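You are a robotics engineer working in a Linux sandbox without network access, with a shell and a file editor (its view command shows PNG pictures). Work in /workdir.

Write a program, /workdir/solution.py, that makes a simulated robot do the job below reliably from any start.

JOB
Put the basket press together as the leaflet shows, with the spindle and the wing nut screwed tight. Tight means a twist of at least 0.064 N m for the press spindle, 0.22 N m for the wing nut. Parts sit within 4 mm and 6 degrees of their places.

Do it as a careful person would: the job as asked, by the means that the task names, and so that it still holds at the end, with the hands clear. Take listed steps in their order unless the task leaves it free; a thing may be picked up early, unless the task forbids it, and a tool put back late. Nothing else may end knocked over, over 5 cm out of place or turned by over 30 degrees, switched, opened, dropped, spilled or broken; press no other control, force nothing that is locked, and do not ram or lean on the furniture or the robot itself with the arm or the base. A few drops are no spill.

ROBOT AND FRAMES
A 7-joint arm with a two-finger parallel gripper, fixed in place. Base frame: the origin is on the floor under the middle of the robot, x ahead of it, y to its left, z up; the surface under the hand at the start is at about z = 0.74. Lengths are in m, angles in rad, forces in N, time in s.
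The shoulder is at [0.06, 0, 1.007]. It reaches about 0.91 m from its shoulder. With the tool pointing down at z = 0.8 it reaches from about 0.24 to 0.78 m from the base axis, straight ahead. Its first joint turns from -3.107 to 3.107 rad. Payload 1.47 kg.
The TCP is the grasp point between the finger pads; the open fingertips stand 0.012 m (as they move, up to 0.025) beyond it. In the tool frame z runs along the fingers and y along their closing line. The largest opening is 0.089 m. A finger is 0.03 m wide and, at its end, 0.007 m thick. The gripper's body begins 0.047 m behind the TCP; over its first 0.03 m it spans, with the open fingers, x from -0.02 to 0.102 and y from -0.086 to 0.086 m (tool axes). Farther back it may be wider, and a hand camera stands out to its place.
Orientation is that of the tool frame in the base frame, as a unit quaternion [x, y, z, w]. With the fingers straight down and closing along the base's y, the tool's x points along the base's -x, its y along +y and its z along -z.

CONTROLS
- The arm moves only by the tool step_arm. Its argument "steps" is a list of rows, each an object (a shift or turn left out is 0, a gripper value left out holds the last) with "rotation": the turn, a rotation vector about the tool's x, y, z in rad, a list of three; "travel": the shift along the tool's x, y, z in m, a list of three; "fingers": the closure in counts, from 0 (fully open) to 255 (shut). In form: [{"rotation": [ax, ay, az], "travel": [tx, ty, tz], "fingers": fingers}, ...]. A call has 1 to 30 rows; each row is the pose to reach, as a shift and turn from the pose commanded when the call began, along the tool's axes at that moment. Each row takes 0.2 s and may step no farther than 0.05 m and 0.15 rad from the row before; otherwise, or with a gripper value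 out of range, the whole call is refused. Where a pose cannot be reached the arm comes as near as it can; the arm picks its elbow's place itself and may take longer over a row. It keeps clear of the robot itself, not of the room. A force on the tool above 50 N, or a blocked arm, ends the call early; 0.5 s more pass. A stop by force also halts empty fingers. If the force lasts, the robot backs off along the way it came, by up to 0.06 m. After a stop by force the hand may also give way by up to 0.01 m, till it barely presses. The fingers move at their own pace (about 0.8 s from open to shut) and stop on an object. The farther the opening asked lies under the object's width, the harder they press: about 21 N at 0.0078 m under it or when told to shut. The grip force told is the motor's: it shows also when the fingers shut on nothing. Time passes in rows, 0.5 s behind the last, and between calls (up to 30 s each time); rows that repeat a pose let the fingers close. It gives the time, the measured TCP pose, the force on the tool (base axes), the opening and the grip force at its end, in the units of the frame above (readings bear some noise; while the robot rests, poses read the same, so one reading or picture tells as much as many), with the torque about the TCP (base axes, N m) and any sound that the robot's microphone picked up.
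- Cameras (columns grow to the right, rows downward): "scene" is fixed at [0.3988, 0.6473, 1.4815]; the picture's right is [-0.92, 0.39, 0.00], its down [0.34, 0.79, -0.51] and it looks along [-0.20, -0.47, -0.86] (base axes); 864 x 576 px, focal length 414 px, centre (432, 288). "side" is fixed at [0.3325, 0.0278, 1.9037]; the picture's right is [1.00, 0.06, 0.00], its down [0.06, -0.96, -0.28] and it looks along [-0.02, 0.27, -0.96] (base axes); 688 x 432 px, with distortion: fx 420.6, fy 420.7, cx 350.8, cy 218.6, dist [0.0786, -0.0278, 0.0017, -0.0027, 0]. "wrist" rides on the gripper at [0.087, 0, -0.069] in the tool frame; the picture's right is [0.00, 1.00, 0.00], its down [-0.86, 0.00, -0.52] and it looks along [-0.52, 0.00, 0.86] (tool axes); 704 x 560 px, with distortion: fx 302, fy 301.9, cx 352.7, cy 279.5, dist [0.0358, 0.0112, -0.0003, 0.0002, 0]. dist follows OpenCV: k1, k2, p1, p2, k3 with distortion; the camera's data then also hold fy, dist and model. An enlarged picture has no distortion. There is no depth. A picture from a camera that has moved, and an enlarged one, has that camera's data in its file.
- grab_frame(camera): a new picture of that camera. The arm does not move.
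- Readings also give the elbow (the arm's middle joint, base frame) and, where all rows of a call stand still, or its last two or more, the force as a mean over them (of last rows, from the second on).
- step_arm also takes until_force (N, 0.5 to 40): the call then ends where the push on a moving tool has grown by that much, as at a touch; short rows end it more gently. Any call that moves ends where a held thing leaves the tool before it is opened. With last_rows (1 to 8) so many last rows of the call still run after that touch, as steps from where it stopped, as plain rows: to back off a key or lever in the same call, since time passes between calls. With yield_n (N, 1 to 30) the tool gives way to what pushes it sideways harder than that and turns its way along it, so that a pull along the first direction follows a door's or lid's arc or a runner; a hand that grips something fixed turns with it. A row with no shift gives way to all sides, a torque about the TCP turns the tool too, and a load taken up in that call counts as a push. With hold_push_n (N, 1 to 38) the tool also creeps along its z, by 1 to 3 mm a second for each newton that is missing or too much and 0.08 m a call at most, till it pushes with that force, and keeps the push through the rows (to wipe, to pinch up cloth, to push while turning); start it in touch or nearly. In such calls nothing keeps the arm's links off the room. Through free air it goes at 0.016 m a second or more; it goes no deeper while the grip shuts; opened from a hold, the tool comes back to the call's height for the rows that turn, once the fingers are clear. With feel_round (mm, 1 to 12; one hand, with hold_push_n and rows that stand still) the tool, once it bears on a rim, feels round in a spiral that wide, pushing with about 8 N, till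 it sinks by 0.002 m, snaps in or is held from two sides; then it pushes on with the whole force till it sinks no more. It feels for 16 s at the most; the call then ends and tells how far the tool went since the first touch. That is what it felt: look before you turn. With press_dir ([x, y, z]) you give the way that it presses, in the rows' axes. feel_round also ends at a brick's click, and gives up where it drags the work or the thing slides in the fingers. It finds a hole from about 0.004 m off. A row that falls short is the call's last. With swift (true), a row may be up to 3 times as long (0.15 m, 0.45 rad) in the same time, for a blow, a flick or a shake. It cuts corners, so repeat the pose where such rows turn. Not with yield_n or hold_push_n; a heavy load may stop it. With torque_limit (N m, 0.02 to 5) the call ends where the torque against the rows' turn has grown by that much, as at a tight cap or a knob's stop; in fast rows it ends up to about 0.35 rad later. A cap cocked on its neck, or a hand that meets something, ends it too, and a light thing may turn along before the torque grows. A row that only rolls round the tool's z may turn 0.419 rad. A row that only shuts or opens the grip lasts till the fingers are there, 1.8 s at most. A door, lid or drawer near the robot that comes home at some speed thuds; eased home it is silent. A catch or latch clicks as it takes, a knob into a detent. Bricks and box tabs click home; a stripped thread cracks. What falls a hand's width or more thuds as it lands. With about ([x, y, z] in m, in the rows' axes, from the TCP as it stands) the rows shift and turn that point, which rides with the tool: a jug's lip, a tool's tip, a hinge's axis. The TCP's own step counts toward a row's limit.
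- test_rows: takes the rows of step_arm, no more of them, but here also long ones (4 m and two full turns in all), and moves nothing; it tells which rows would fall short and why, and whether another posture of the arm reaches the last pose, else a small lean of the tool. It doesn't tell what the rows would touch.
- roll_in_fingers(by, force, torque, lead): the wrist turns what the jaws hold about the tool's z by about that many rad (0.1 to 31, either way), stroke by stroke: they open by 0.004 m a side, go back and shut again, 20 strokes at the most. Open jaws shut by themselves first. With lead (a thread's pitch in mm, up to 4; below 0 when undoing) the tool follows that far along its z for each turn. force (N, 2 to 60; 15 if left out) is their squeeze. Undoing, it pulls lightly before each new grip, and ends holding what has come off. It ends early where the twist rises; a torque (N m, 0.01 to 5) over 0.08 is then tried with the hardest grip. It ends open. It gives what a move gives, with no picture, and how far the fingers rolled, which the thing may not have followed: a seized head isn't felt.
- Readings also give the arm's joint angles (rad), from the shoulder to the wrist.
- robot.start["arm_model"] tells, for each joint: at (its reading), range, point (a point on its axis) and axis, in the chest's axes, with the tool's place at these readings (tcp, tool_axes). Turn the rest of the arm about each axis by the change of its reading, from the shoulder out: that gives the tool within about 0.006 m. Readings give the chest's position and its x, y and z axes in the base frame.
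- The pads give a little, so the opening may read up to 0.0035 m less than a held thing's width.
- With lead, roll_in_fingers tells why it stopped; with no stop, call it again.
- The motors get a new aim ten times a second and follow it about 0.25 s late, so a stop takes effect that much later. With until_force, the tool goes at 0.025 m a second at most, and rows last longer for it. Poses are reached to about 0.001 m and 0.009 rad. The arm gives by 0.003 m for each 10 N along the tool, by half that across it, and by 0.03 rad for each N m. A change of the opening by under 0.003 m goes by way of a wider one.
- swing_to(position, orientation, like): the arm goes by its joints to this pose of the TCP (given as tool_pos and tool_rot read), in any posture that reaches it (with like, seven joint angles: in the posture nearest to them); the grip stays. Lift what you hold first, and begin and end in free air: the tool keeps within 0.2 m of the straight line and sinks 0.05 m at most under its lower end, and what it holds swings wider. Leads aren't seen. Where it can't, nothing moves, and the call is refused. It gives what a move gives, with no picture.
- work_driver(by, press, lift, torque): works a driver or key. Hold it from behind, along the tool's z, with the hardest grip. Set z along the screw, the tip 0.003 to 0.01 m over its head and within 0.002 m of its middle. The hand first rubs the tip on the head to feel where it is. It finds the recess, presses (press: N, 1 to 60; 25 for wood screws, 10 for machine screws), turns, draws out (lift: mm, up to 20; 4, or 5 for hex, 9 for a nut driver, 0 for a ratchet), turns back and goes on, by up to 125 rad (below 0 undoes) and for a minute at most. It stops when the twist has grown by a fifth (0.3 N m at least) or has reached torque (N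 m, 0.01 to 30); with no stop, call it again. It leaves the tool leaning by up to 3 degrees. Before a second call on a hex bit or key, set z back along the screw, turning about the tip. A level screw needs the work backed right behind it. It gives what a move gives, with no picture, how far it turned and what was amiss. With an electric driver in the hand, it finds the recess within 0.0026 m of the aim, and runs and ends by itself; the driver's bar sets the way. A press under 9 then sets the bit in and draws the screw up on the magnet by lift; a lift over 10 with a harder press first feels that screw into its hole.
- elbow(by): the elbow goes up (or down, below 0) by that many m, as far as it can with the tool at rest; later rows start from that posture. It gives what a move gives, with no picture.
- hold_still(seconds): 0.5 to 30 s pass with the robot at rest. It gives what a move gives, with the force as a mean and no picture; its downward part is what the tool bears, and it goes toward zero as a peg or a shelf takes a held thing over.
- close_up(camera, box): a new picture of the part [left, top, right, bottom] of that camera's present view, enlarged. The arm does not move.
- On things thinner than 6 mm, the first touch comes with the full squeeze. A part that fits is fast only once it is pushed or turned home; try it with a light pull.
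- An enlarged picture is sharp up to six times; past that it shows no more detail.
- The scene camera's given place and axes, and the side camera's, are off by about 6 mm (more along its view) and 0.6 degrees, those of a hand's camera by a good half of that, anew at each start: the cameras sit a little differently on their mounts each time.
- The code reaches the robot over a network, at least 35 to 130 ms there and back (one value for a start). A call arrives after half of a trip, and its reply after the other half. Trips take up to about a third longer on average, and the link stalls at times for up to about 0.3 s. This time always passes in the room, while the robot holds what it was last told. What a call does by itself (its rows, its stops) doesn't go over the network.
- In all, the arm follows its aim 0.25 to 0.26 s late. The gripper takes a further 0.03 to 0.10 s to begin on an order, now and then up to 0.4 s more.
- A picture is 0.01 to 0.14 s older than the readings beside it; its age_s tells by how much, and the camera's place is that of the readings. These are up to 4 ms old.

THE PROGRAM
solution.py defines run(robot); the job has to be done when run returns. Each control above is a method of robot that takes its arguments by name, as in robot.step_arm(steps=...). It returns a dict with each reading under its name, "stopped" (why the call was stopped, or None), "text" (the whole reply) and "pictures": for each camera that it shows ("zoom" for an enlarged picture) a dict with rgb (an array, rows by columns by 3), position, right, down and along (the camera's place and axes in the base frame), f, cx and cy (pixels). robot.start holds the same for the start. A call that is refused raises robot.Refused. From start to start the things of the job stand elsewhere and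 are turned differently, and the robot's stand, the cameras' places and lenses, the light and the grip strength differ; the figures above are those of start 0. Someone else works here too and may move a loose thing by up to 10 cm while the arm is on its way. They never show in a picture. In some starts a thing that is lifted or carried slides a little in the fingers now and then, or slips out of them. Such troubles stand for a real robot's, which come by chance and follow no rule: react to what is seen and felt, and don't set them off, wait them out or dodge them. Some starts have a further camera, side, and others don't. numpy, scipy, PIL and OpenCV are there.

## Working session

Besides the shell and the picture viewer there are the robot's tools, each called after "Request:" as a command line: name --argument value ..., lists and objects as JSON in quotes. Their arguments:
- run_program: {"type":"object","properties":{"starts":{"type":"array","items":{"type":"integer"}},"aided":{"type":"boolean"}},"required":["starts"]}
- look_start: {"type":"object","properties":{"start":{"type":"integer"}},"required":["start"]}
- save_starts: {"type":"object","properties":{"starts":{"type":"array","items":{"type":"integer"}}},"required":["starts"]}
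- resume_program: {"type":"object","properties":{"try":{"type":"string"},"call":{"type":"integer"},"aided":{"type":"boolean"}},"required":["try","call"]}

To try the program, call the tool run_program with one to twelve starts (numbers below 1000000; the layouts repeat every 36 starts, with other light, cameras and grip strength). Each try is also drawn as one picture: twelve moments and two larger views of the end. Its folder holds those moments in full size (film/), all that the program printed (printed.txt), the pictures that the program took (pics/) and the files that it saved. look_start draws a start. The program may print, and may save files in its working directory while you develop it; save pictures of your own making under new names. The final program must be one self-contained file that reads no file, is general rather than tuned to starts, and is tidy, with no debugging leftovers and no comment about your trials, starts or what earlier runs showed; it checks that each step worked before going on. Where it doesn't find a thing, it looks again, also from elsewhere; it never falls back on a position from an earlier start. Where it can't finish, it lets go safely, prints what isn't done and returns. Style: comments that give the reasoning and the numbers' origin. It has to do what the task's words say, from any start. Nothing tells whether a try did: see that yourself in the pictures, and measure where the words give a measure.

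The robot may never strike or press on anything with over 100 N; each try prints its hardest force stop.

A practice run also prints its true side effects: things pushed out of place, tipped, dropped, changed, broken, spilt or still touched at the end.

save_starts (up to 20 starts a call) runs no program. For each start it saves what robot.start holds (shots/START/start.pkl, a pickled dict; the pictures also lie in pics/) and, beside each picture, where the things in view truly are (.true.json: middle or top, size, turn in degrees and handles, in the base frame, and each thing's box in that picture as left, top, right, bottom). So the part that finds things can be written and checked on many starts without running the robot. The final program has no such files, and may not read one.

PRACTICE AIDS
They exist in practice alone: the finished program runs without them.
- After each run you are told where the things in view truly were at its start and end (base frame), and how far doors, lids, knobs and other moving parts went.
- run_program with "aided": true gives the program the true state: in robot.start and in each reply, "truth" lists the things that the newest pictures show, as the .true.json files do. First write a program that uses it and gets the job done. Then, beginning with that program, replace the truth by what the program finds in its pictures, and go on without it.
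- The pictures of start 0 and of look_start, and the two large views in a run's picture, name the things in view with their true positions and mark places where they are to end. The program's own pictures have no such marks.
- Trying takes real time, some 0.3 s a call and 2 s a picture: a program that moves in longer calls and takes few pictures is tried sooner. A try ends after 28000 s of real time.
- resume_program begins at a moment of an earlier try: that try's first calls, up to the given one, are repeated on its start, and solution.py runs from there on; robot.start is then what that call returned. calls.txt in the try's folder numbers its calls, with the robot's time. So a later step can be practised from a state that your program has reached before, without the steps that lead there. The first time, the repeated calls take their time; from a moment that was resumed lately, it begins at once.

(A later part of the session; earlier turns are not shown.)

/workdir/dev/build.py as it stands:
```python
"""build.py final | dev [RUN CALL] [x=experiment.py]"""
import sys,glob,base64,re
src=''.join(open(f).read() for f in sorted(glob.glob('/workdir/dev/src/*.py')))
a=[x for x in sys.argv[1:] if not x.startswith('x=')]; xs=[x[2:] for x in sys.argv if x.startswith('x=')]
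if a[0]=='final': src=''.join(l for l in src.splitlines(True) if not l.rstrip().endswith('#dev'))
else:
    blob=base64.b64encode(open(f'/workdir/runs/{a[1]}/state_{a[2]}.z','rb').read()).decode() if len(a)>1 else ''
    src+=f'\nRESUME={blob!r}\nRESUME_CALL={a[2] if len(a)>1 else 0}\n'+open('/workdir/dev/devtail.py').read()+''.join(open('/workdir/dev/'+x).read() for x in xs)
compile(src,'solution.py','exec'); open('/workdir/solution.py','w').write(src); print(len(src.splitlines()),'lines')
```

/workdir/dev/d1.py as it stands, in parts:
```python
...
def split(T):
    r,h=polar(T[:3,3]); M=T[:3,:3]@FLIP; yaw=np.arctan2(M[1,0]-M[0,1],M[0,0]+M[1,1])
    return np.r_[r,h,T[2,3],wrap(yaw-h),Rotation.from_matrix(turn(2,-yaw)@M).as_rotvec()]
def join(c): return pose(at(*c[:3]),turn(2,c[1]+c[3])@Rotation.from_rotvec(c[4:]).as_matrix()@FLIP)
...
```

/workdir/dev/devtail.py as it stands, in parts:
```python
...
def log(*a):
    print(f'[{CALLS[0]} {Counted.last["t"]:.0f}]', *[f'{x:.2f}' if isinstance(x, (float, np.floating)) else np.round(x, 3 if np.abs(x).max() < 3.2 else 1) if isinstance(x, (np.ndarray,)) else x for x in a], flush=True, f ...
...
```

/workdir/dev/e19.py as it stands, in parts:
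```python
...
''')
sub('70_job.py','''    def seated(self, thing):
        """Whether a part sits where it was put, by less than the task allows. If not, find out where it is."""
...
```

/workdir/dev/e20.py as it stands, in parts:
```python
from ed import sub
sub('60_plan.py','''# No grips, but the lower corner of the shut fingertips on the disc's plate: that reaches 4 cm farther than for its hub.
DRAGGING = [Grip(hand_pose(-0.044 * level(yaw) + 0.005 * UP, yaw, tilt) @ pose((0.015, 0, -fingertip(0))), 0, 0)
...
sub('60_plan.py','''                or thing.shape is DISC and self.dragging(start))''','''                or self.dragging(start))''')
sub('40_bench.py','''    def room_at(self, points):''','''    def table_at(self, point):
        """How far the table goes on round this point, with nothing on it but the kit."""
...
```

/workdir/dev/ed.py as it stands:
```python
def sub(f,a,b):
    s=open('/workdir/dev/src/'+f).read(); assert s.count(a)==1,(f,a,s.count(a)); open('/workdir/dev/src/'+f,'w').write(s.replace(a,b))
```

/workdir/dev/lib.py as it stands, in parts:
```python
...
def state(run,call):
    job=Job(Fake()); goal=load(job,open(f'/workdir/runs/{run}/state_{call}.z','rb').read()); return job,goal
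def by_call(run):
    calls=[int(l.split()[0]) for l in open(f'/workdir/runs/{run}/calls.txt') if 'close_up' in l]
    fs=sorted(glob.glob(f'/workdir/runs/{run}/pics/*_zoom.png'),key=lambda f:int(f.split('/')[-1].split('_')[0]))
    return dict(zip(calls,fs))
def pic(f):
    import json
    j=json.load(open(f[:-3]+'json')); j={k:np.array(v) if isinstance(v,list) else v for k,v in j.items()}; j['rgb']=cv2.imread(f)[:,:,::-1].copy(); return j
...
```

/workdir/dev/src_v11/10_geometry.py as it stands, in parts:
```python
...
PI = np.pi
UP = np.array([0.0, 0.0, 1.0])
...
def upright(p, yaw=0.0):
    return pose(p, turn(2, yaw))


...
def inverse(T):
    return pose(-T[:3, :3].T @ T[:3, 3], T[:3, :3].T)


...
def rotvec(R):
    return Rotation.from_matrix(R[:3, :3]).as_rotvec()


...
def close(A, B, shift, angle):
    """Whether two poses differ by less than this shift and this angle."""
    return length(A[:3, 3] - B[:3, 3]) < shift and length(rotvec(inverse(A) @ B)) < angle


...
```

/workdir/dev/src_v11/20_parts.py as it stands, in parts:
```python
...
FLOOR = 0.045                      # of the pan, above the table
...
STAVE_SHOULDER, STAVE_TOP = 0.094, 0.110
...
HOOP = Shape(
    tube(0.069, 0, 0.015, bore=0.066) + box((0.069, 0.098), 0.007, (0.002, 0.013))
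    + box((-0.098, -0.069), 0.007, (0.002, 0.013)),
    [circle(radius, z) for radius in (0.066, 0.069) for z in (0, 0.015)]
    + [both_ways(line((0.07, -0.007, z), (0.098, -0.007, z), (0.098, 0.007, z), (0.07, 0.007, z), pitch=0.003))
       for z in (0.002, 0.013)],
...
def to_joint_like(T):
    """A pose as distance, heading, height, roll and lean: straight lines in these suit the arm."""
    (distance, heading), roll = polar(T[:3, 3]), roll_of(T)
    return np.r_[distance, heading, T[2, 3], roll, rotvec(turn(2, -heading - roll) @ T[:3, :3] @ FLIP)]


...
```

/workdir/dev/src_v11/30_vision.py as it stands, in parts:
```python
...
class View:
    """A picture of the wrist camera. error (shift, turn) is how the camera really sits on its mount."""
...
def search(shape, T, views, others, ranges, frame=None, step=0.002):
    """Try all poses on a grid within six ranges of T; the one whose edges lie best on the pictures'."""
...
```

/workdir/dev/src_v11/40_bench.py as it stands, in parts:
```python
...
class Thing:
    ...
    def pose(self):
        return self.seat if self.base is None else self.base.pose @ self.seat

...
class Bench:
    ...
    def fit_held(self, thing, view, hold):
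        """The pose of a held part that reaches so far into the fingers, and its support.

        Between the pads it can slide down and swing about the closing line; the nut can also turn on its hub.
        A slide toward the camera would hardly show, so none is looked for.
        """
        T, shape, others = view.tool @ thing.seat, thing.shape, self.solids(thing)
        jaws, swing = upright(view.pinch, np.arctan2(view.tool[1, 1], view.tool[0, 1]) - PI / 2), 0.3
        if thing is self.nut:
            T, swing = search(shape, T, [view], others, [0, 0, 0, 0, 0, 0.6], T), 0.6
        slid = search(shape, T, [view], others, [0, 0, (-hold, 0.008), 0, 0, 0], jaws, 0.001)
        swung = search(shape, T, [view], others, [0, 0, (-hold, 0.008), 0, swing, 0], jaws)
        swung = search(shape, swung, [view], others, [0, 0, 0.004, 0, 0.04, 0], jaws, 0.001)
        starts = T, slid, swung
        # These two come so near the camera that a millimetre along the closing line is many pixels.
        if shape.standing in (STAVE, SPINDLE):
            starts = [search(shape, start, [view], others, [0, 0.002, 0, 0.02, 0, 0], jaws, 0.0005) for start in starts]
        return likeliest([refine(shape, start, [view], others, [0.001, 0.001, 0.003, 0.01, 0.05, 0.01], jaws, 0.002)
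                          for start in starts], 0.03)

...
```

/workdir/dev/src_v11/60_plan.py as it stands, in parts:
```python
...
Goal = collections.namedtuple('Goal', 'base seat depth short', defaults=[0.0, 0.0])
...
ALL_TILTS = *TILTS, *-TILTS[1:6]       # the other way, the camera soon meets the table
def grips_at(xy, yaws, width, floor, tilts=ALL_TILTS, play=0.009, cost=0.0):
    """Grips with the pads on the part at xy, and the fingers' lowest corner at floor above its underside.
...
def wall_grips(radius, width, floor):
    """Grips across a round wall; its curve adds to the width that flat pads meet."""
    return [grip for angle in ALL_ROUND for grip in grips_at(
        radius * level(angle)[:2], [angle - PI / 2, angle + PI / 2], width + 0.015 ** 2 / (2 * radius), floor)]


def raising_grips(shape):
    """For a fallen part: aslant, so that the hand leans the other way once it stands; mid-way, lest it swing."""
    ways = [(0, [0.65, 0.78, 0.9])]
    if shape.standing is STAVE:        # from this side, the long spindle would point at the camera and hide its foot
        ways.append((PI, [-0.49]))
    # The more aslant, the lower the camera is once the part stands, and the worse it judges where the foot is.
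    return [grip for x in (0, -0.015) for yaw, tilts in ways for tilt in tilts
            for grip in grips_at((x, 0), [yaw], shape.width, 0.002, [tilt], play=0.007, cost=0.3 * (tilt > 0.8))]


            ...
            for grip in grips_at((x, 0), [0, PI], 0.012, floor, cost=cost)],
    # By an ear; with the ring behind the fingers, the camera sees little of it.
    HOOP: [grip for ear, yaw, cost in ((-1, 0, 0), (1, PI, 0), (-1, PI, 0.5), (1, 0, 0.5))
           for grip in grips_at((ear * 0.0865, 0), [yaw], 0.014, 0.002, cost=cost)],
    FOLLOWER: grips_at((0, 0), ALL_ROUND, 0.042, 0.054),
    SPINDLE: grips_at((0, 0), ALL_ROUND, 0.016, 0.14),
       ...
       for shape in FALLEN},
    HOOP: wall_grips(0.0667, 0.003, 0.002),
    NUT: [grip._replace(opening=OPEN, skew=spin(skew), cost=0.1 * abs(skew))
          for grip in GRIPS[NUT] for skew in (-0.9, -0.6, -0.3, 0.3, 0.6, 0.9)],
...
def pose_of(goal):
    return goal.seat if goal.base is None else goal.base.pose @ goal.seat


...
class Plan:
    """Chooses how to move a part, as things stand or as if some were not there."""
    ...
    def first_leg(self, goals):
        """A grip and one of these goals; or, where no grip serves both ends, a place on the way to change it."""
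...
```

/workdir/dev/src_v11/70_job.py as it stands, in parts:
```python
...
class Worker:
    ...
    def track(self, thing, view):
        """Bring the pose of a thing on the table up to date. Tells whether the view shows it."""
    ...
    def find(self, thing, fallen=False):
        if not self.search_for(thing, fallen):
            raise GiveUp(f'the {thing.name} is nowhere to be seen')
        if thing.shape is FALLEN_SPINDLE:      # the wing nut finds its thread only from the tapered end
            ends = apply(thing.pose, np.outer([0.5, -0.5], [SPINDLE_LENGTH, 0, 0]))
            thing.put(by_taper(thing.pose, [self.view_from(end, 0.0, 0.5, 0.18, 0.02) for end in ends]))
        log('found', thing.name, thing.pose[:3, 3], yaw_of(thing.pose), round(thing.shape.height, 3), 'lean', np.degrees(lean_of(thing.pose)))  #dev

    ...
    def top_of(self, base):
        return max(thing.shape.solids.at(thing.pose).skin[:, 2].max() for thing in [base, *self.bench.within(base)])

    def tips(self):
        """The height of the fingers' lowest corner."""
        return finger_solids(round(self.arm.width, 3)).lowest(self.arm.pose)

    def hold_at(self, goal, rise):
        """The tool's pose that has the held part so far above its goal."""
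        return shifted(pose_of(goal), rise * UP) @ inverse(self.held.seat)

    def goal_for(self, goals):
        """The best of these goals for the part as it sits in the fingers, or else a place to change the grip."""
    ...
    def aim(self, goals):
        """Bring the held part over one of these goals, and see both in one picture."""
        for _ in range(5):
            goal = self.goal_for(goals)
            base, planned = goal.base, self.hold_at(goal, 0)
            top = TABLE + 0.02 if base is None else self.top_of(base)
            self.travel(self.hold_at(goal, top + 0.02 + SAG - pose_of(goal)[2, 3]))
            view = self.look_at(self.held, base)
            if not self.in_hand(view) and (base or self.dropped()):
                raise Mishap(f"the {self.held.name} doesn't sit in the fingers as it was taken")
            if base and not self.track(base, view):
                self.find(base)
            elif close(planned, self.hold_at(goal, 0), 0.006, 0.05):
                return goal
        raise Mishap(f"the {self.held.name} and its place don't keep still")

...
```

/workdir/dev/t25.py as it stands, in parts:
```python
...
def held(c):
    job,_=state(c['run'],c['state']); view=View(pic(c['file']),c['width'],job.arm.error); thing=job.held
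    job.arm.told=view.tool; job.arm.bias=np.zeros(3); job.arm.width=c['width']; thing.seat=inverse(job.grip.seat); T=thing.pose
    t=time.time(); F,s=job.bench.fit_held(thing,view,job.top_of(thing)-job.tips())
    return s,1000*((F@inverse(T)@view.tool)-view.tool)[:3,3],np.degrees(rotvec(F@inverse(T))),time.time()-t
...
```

View /workdir/dev/a.jpg

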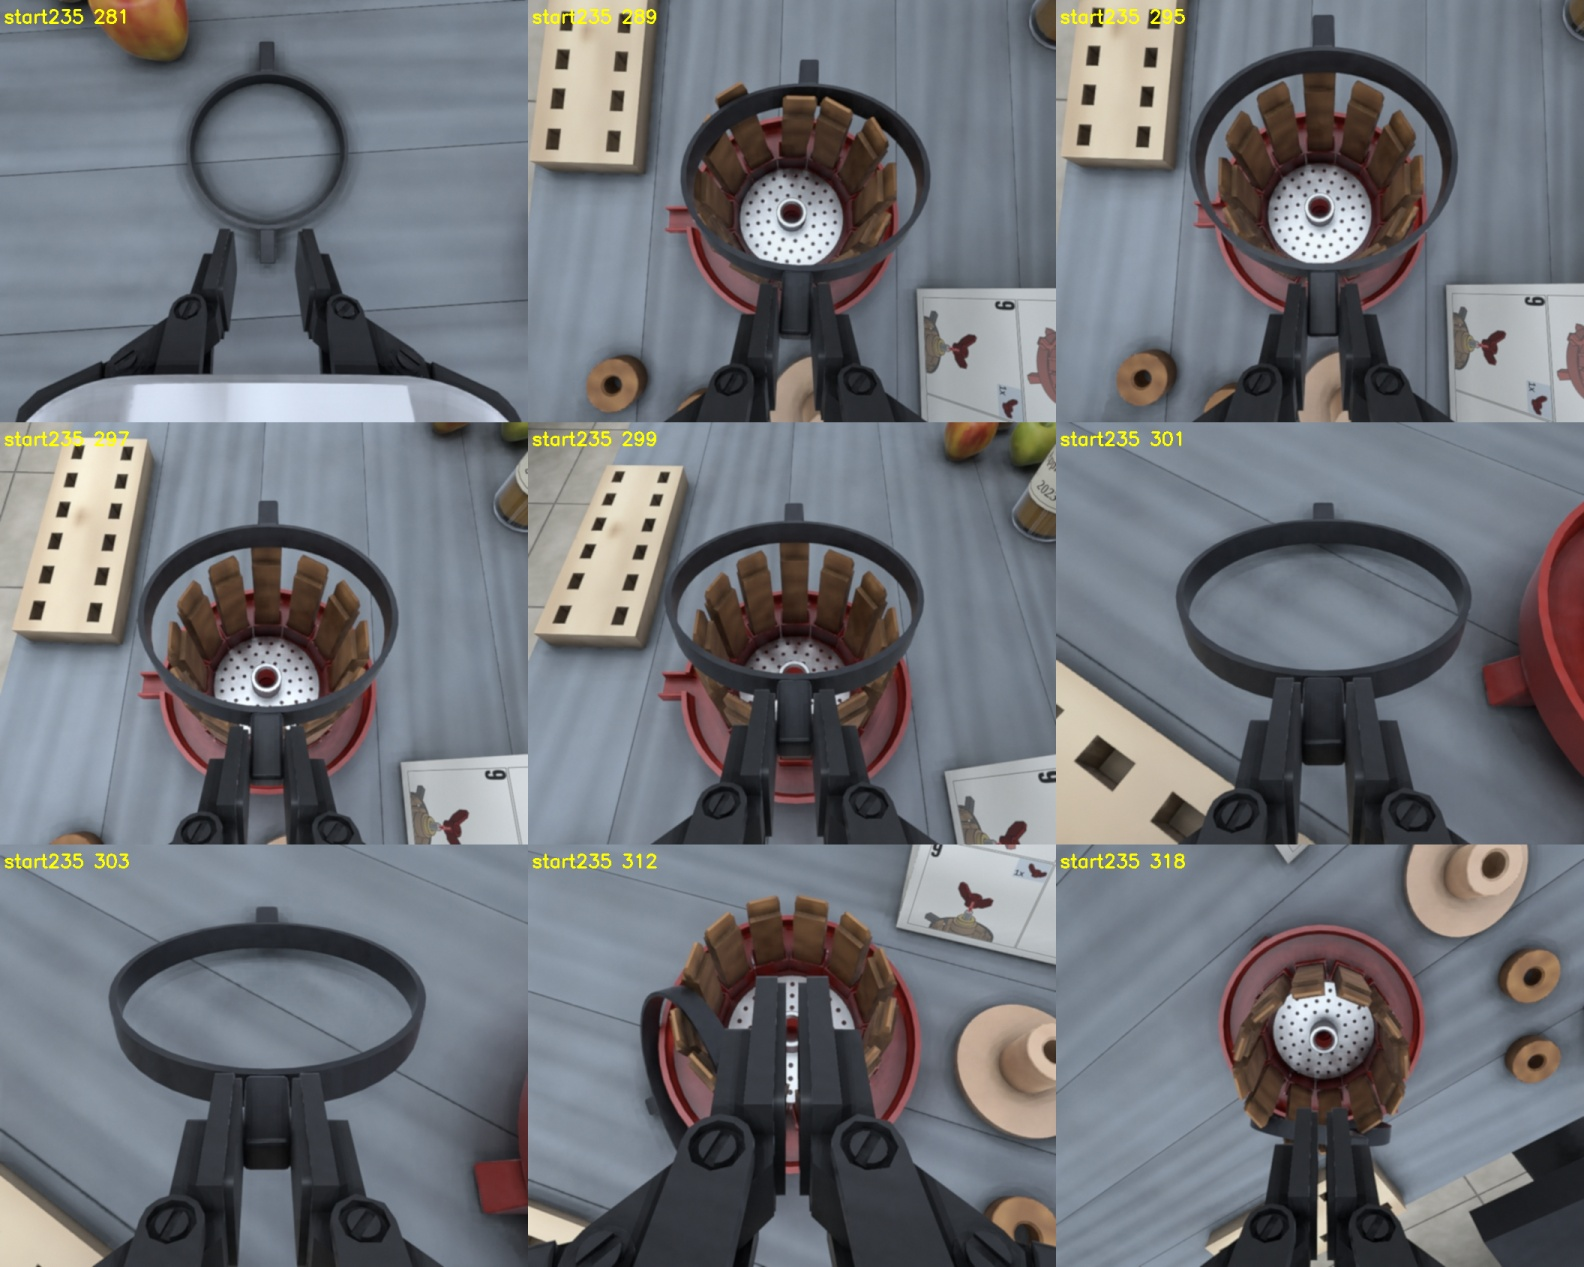

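```bash
cd /workdir/dev; cat > t72.py <<'E'
import glob,re,numpy as np,collections
R=collections.defaultdict(list)
for f in sorted(glob.glob('/workdir/runs/0[2-9]*/log.txt')):
    cur=None
    for l in open(f):
        m=re.search(r'take hoop \[.*?\] pick \[(.*?)\] place \[(.*?)\] (\w+)',l)
        if m:
            p=np.array(m[1].split(),float); cur=dict(run=f.split('/')[-2],tilt=round(np.degrees(p[5])),side=round(np.degrees(p[4])),to=m[3],sw=[],r=p[0],w=None); continue
        if ' take ' in l: cur=None
        if cur is None: continue
        m=re.search(r'gripped ([\d.]+) .* ([\d.]+)$',l)
        if m and cur['w'] is None: cur['w']=float(m[1]); cur['f']=float(m[2]); R[(cur['w']>9,cur['tilt'],cur['to'])].append(cur)
        m=re.search(r'in hand hoop ([-\d.]+) \[(.*?)\] \[(.*?)\]',l)
        if m: cur['sw'].append(round(float(m[3].split()[1])))
for k in sorted(R): print(k,len(R[k]),' '.join(str(c['sw']).replace(' ','') for c in R[k][-22:]))
E
python3 t72.py
```

```text
(False, -33, 'pan') 1 []
(False, -17, 'pan') 3 [] [] []
(False, -13, 'pan') 1 []
(False, -10, 'pan') 1 []
(False, -8, 'None') 2 [] [-1]
(False, -8, 'pan') 1 []
(False, -7, 'pan') 12 [] [] [] [] [] [] [] [] [] [] [] []
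(False, -2, 'pan') 5 [] [] [] [] []
(False, -1, 'pan') 1 []
(False, 0, 'None') 3 [0] [0] [0]
(False, 0, 'pan') 1 []
(False, 1, 'pan') 1 []
(False, 2, 'pan') 1 []
(False, 4, 'None') 3 [] [] [4,-1]
(False, 10, 'pan') 2 [] []
(False, 13, 'pan') 1 []
(False, 15, 'pan') 1 []
(False, 17, 'pan') 2 [] []
(True, -36, 'pan') 1 [-15,-10,-11,-12,-10,-6]
(True, -28, 'pan') 1 [0]
(True, -14, 'pan') 2 [0] [0]
(True, -8, 'pan') 5 [-1] [0] [0] [0] [-1]
(True, -2, 'pan') 9 [] [] [] [] [] [] [] [] []
(True, 0, 'None') 1 [0]
(True, 0, 'pan') 117 [0] [0] [0] [-1] [-1] [0] [-1] [-1] [] [0] [-1] [-1] [0] [-5,0] [-1] [] [-1] [0] [0] [0] [0] [-1]
(True, 4, 'pan') 1 [0]
```

```bash
cd /workdir/dev; python3 - <<'E'
from ed import sub
sub('60_plan.py','''def raising_grips(shape):''','''def ear_grips(tilts):
    """Grips on an ear of the hoop. With the ring behind the fingers, the camera sees little of it."""
    return [grip for ear, yaw, cost in ((-1, 0, 0), (1, PI, 0), (-1, PI, 0.5), (1, 0, 0.5))
            for grip in grips_at((ear * 0.0865, 0), [yaw], 0.014, 0.002, tilts, cost=cost)]


def raising_grips(shape):''')
sub('60_plan.py','''    # By an ear; with the ring behind the fingers, the camera sees little of it.
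    HOOP: [grip for ear, yaw, cost in ((-1, 0, 0), (1, PI, 0), (-1, PI, 0.5), (1, 0, 0.5))
           for grip in grips_at((ear * 0.0865, 0), [yaw], 0.014, 0.002, cost=cost)],
''','''    # Beyond 20 degrees only a corner of the pads is on the ear, and the ring may droop.
    HOOP: ear_grips([tilt for tilt in ALL_TILTS if abs(tilt) < 0.4]),
''')
sub('60_plan.py','''    HOOP: wall_grips(0.0667, 0.003, 0.002),
''','''    HOOP: wall_grips(0.0667, 0.003, 0.002) + ear_grips([tilt for tilt in ALL_TILTS if abs(tilt) > 0.4]),
''')
sub('70_job.py','''        """Bring the held part over one of these goals, and see both in one picture."""
        for _ in range(5):
            goal = self.goal_for(goals)
            base, planned = goal.base, self.hold_at(goal, 0)
''','''        """Bring the held part over one of these goals, and see both in one picture.

        A part that goes on sliding or swinging in the fingers is put aside instead, to be taken anew.
        """
        slides = 0
        for _ in range(5):
            goal = self.goal_for(goals if slides < 2 else [])
            base, seat, planned = goal.base, self.held.seat, self.hold_at(goal, 0)
''')
sub('70_job.py','''            if base and not self.track(base, view):
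                self.find(base)
            elif close(planned, self.hold_at(goal, 0), 0.006, 0.05):
''','''            slides += not close(seat, self.held.seat, 0.006, 0.05)
            if base and not self.track(base, view):
                self.find(base)
            elif close(planned, self.hold_at(goal, 0), 0.006, 0.05) or slides > 1 and not base:
''')
sub('40_bench.py','''        jaws, swing = upright(view.pinch, np.arctan2(view.tool[1, 1], view.tool[0, 1]) - PI / 2), 0.3
        if thing is self.nut:
            T, swing = search(shape, T, [view], others, [0, 0, 0, 0, 0, 0.6], T), 0.6
''','''        jaws = upright(view.pinch, np.arctan2(view.tool[1, 1], view.tool[0, 1]) - PI / 2)
        swing = 0.6 if thing in (self.nut, self.hoop) else 0.3     # the one's hub is round, the other's lever long
        if thing is self.nut:
            T = search(shape, T, [view], others, [0, 0, 0, 0, 0, 0.6], T)
''')
E
python3 lint.py
cat > t73.py <<'E'
from lib import *
run='052_start235'
job,_=state(run,289); t=job.held; w=.0145
p=pic(by_call(run)[289]); v=View(p,w,job.arm.error); job.arm.told=v.tool; job.arm.bias=np.zeros(3); job.arm.width=w
T,s=job.bench.fit_held(t,v,job.top_of(t)-job.tips()); d=inverse(v.tool)@T@inverse(t.seat); print(s,1000*d[:3,3],np.degrees(rotvec(d)))
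job,_=state(run,271); b=job.bench
seats=[upright((FLOOR+STAVE_SHOULDER)*UP,y) for y in (PI/2,-PI/2)]
goals=[Goal(b.pan,s,STAVE_TOP-STAVE_SHOULDER) for s in seats]
b.hoop.tried=[]
g,goal=Plan(b,b.hoop).first_leg(goals); print(g.width,to_joint_like(b.hoop.pose@g.seat),to_joint_like(pose_of(goal)@g.seat),goal.base,goal.seat[:3,3])
E
python3 t73.py;  OMP_NUM_THREADS=1 OPENBLAS_NUM_THREADS=1 N=2 python3 t71.py h1.pkl | cut -c1-200
```

```text
unused def run
undefined set()
2259
0.3976318348103877 [-7.199 -0.107 16.718] [  0.16  -14.383  -0.461]
0.004686656671664168 [ 0.814  0.743  0.771  0.493 -0.    -0.628 -0.   ] [ 0.643  0.812  0.771 -0.027 -0.    -0.628  0.   ] None [0.555 0.425 0.74 ]
845
block 65 old [0.61, 0.62, 0.66, 0.7] new [0.61, 0.62, 0.66, 0.7] foot moved [0.01, 0.03, 0.07] t 0.12
drain disc 47 old [0.75, 0.76, 0.78, 0.85] new [0.75, 0.76, 0.77, 0.85] foot moved [0.01, 0.02, 0.37] t 0.13
follower 39 old [0.68, 0.7, 0.71, 0.75] new [0.68, 0.69, 0.71, 0.75] foot moved [0.01, 0.04, 0.99] t 0.16
hoop 38 old [0.39, 0.71, 0.85, 0.88] new [0.4, 0.71, 0.85, 0.88] foot moved [0.01, 0.12, 1.16] t 0.16
spindle 33 old [0.52, 0.55, 0.59, 0.67] new [0.56, 0.57, 0.61, 0.67] foot moved [0.02, 0.1, 0.45] t 0.16
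stave 563 old [0.41, 0.71, 0.78, 0.84] new [0.58, 0.74, 0.79, 0.84] foot moved [0.03, 0.1, 0.59] t 0.12
washer 31 old [0.69, 0.71, 0.74, 0.79] new [0.69, 0.71, 0.74, 0.79] foot moved [0.01, 0.02, 0.04] t 0.12
wing nut 29 old [0.68, 0.71, 0.75, 0.81] new [0.68, 0.71, 0.75, 0.81] foot moved [0.02, 0.04, 0.07] t 0.16
041_start217 284 stave 0.41 0.82 [ 1.9 -0.7 13.9] [ 0.1 -1.4 -0.9] [ 0.2 -6.6 -0. ] [-1.1  1.  -0.1] 16.3
041_start217 327 stave 0.42 0.83 [ 0.  -0.1 -0.3] [ 0.2 -1.3 -0.1] [ 0.4  0.1 -0. ] [-0.8 -0.1 -0.1] 0.4
050_start547 126 stave 0.57 0.85 [ 3.2  0.7 10.8] [ 0.1  1.2 -0.7] [-0.3 -7.9  0. ] [ 0.5 -0.   0.1] 13.2
050_start547 184 stave 0.55 0.85 [-0.   0.2 -0.5] [ 0.   1.  -0.5] [-0.4  0.   0.1] [0.5 0.  0.1] 0.3
050_start570 162 stave 0.44 0.88 [3.3 1.  9.2] [-0.4  1.7 -0.3] [-0.1 -7.7  0.2] [ 0.7 -0.  -0.1] 11.2
050_start570 203 stave 0.55 0.87 [ 3.5  1.  10.5] [-0.2  1.3 -0.1] [ 0.  -8.3  0.1] [ 0.4 -0.1 -0. ] 12.4
050_start570 258 stave 0.66 0.86 [-0.2  0.8 -0.1] [ 0.1  1.3 -0.3] [-0.2  0.1  0. ] [ 0.4  0.  -0. ] 0.3
050_start570 331 spindle 0.52 0.6 [-0.   0.5  0.2] [-0.1  1.4  0. ] [-0.2 -0.1 -0. ] [ 0.3 -0.   0. ] 0.4
050_start597 227 stave 0.69 0.82 [-0.2 -0.5  0.1] [-0.1 -1.   0. ] [ 0.1 -0.1 -0. ] [-0.3 -0.1  0. ] 0.1
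050_start601 215 stave 0.57 0.82 [-0.3  0.3  0.3] [-0.   1.1 -0. ] [-0.2  0.3  0. ] [0.6 0.1 0. ] 0.4
052_start235 289 hoop 0.39 0.4 [-6.6 -0.5 16.4] [-7.2 -0.1 16.7] [  0.4 -15.2  -0.1] [  0.2 -14.4  -0.5] 0.9
052_start242 255 stave 0.58 0.58 [-0.3 -0.  -0.2] [-0.2 -0.  -0.3] [-0.  -0.2  0. ] [ 0.  -0.2  0. ] 0.2
```

```bash
cd /workdir/dev; cp -r src src_v12; python3 build.py dev
```

```text
2346 lines
```

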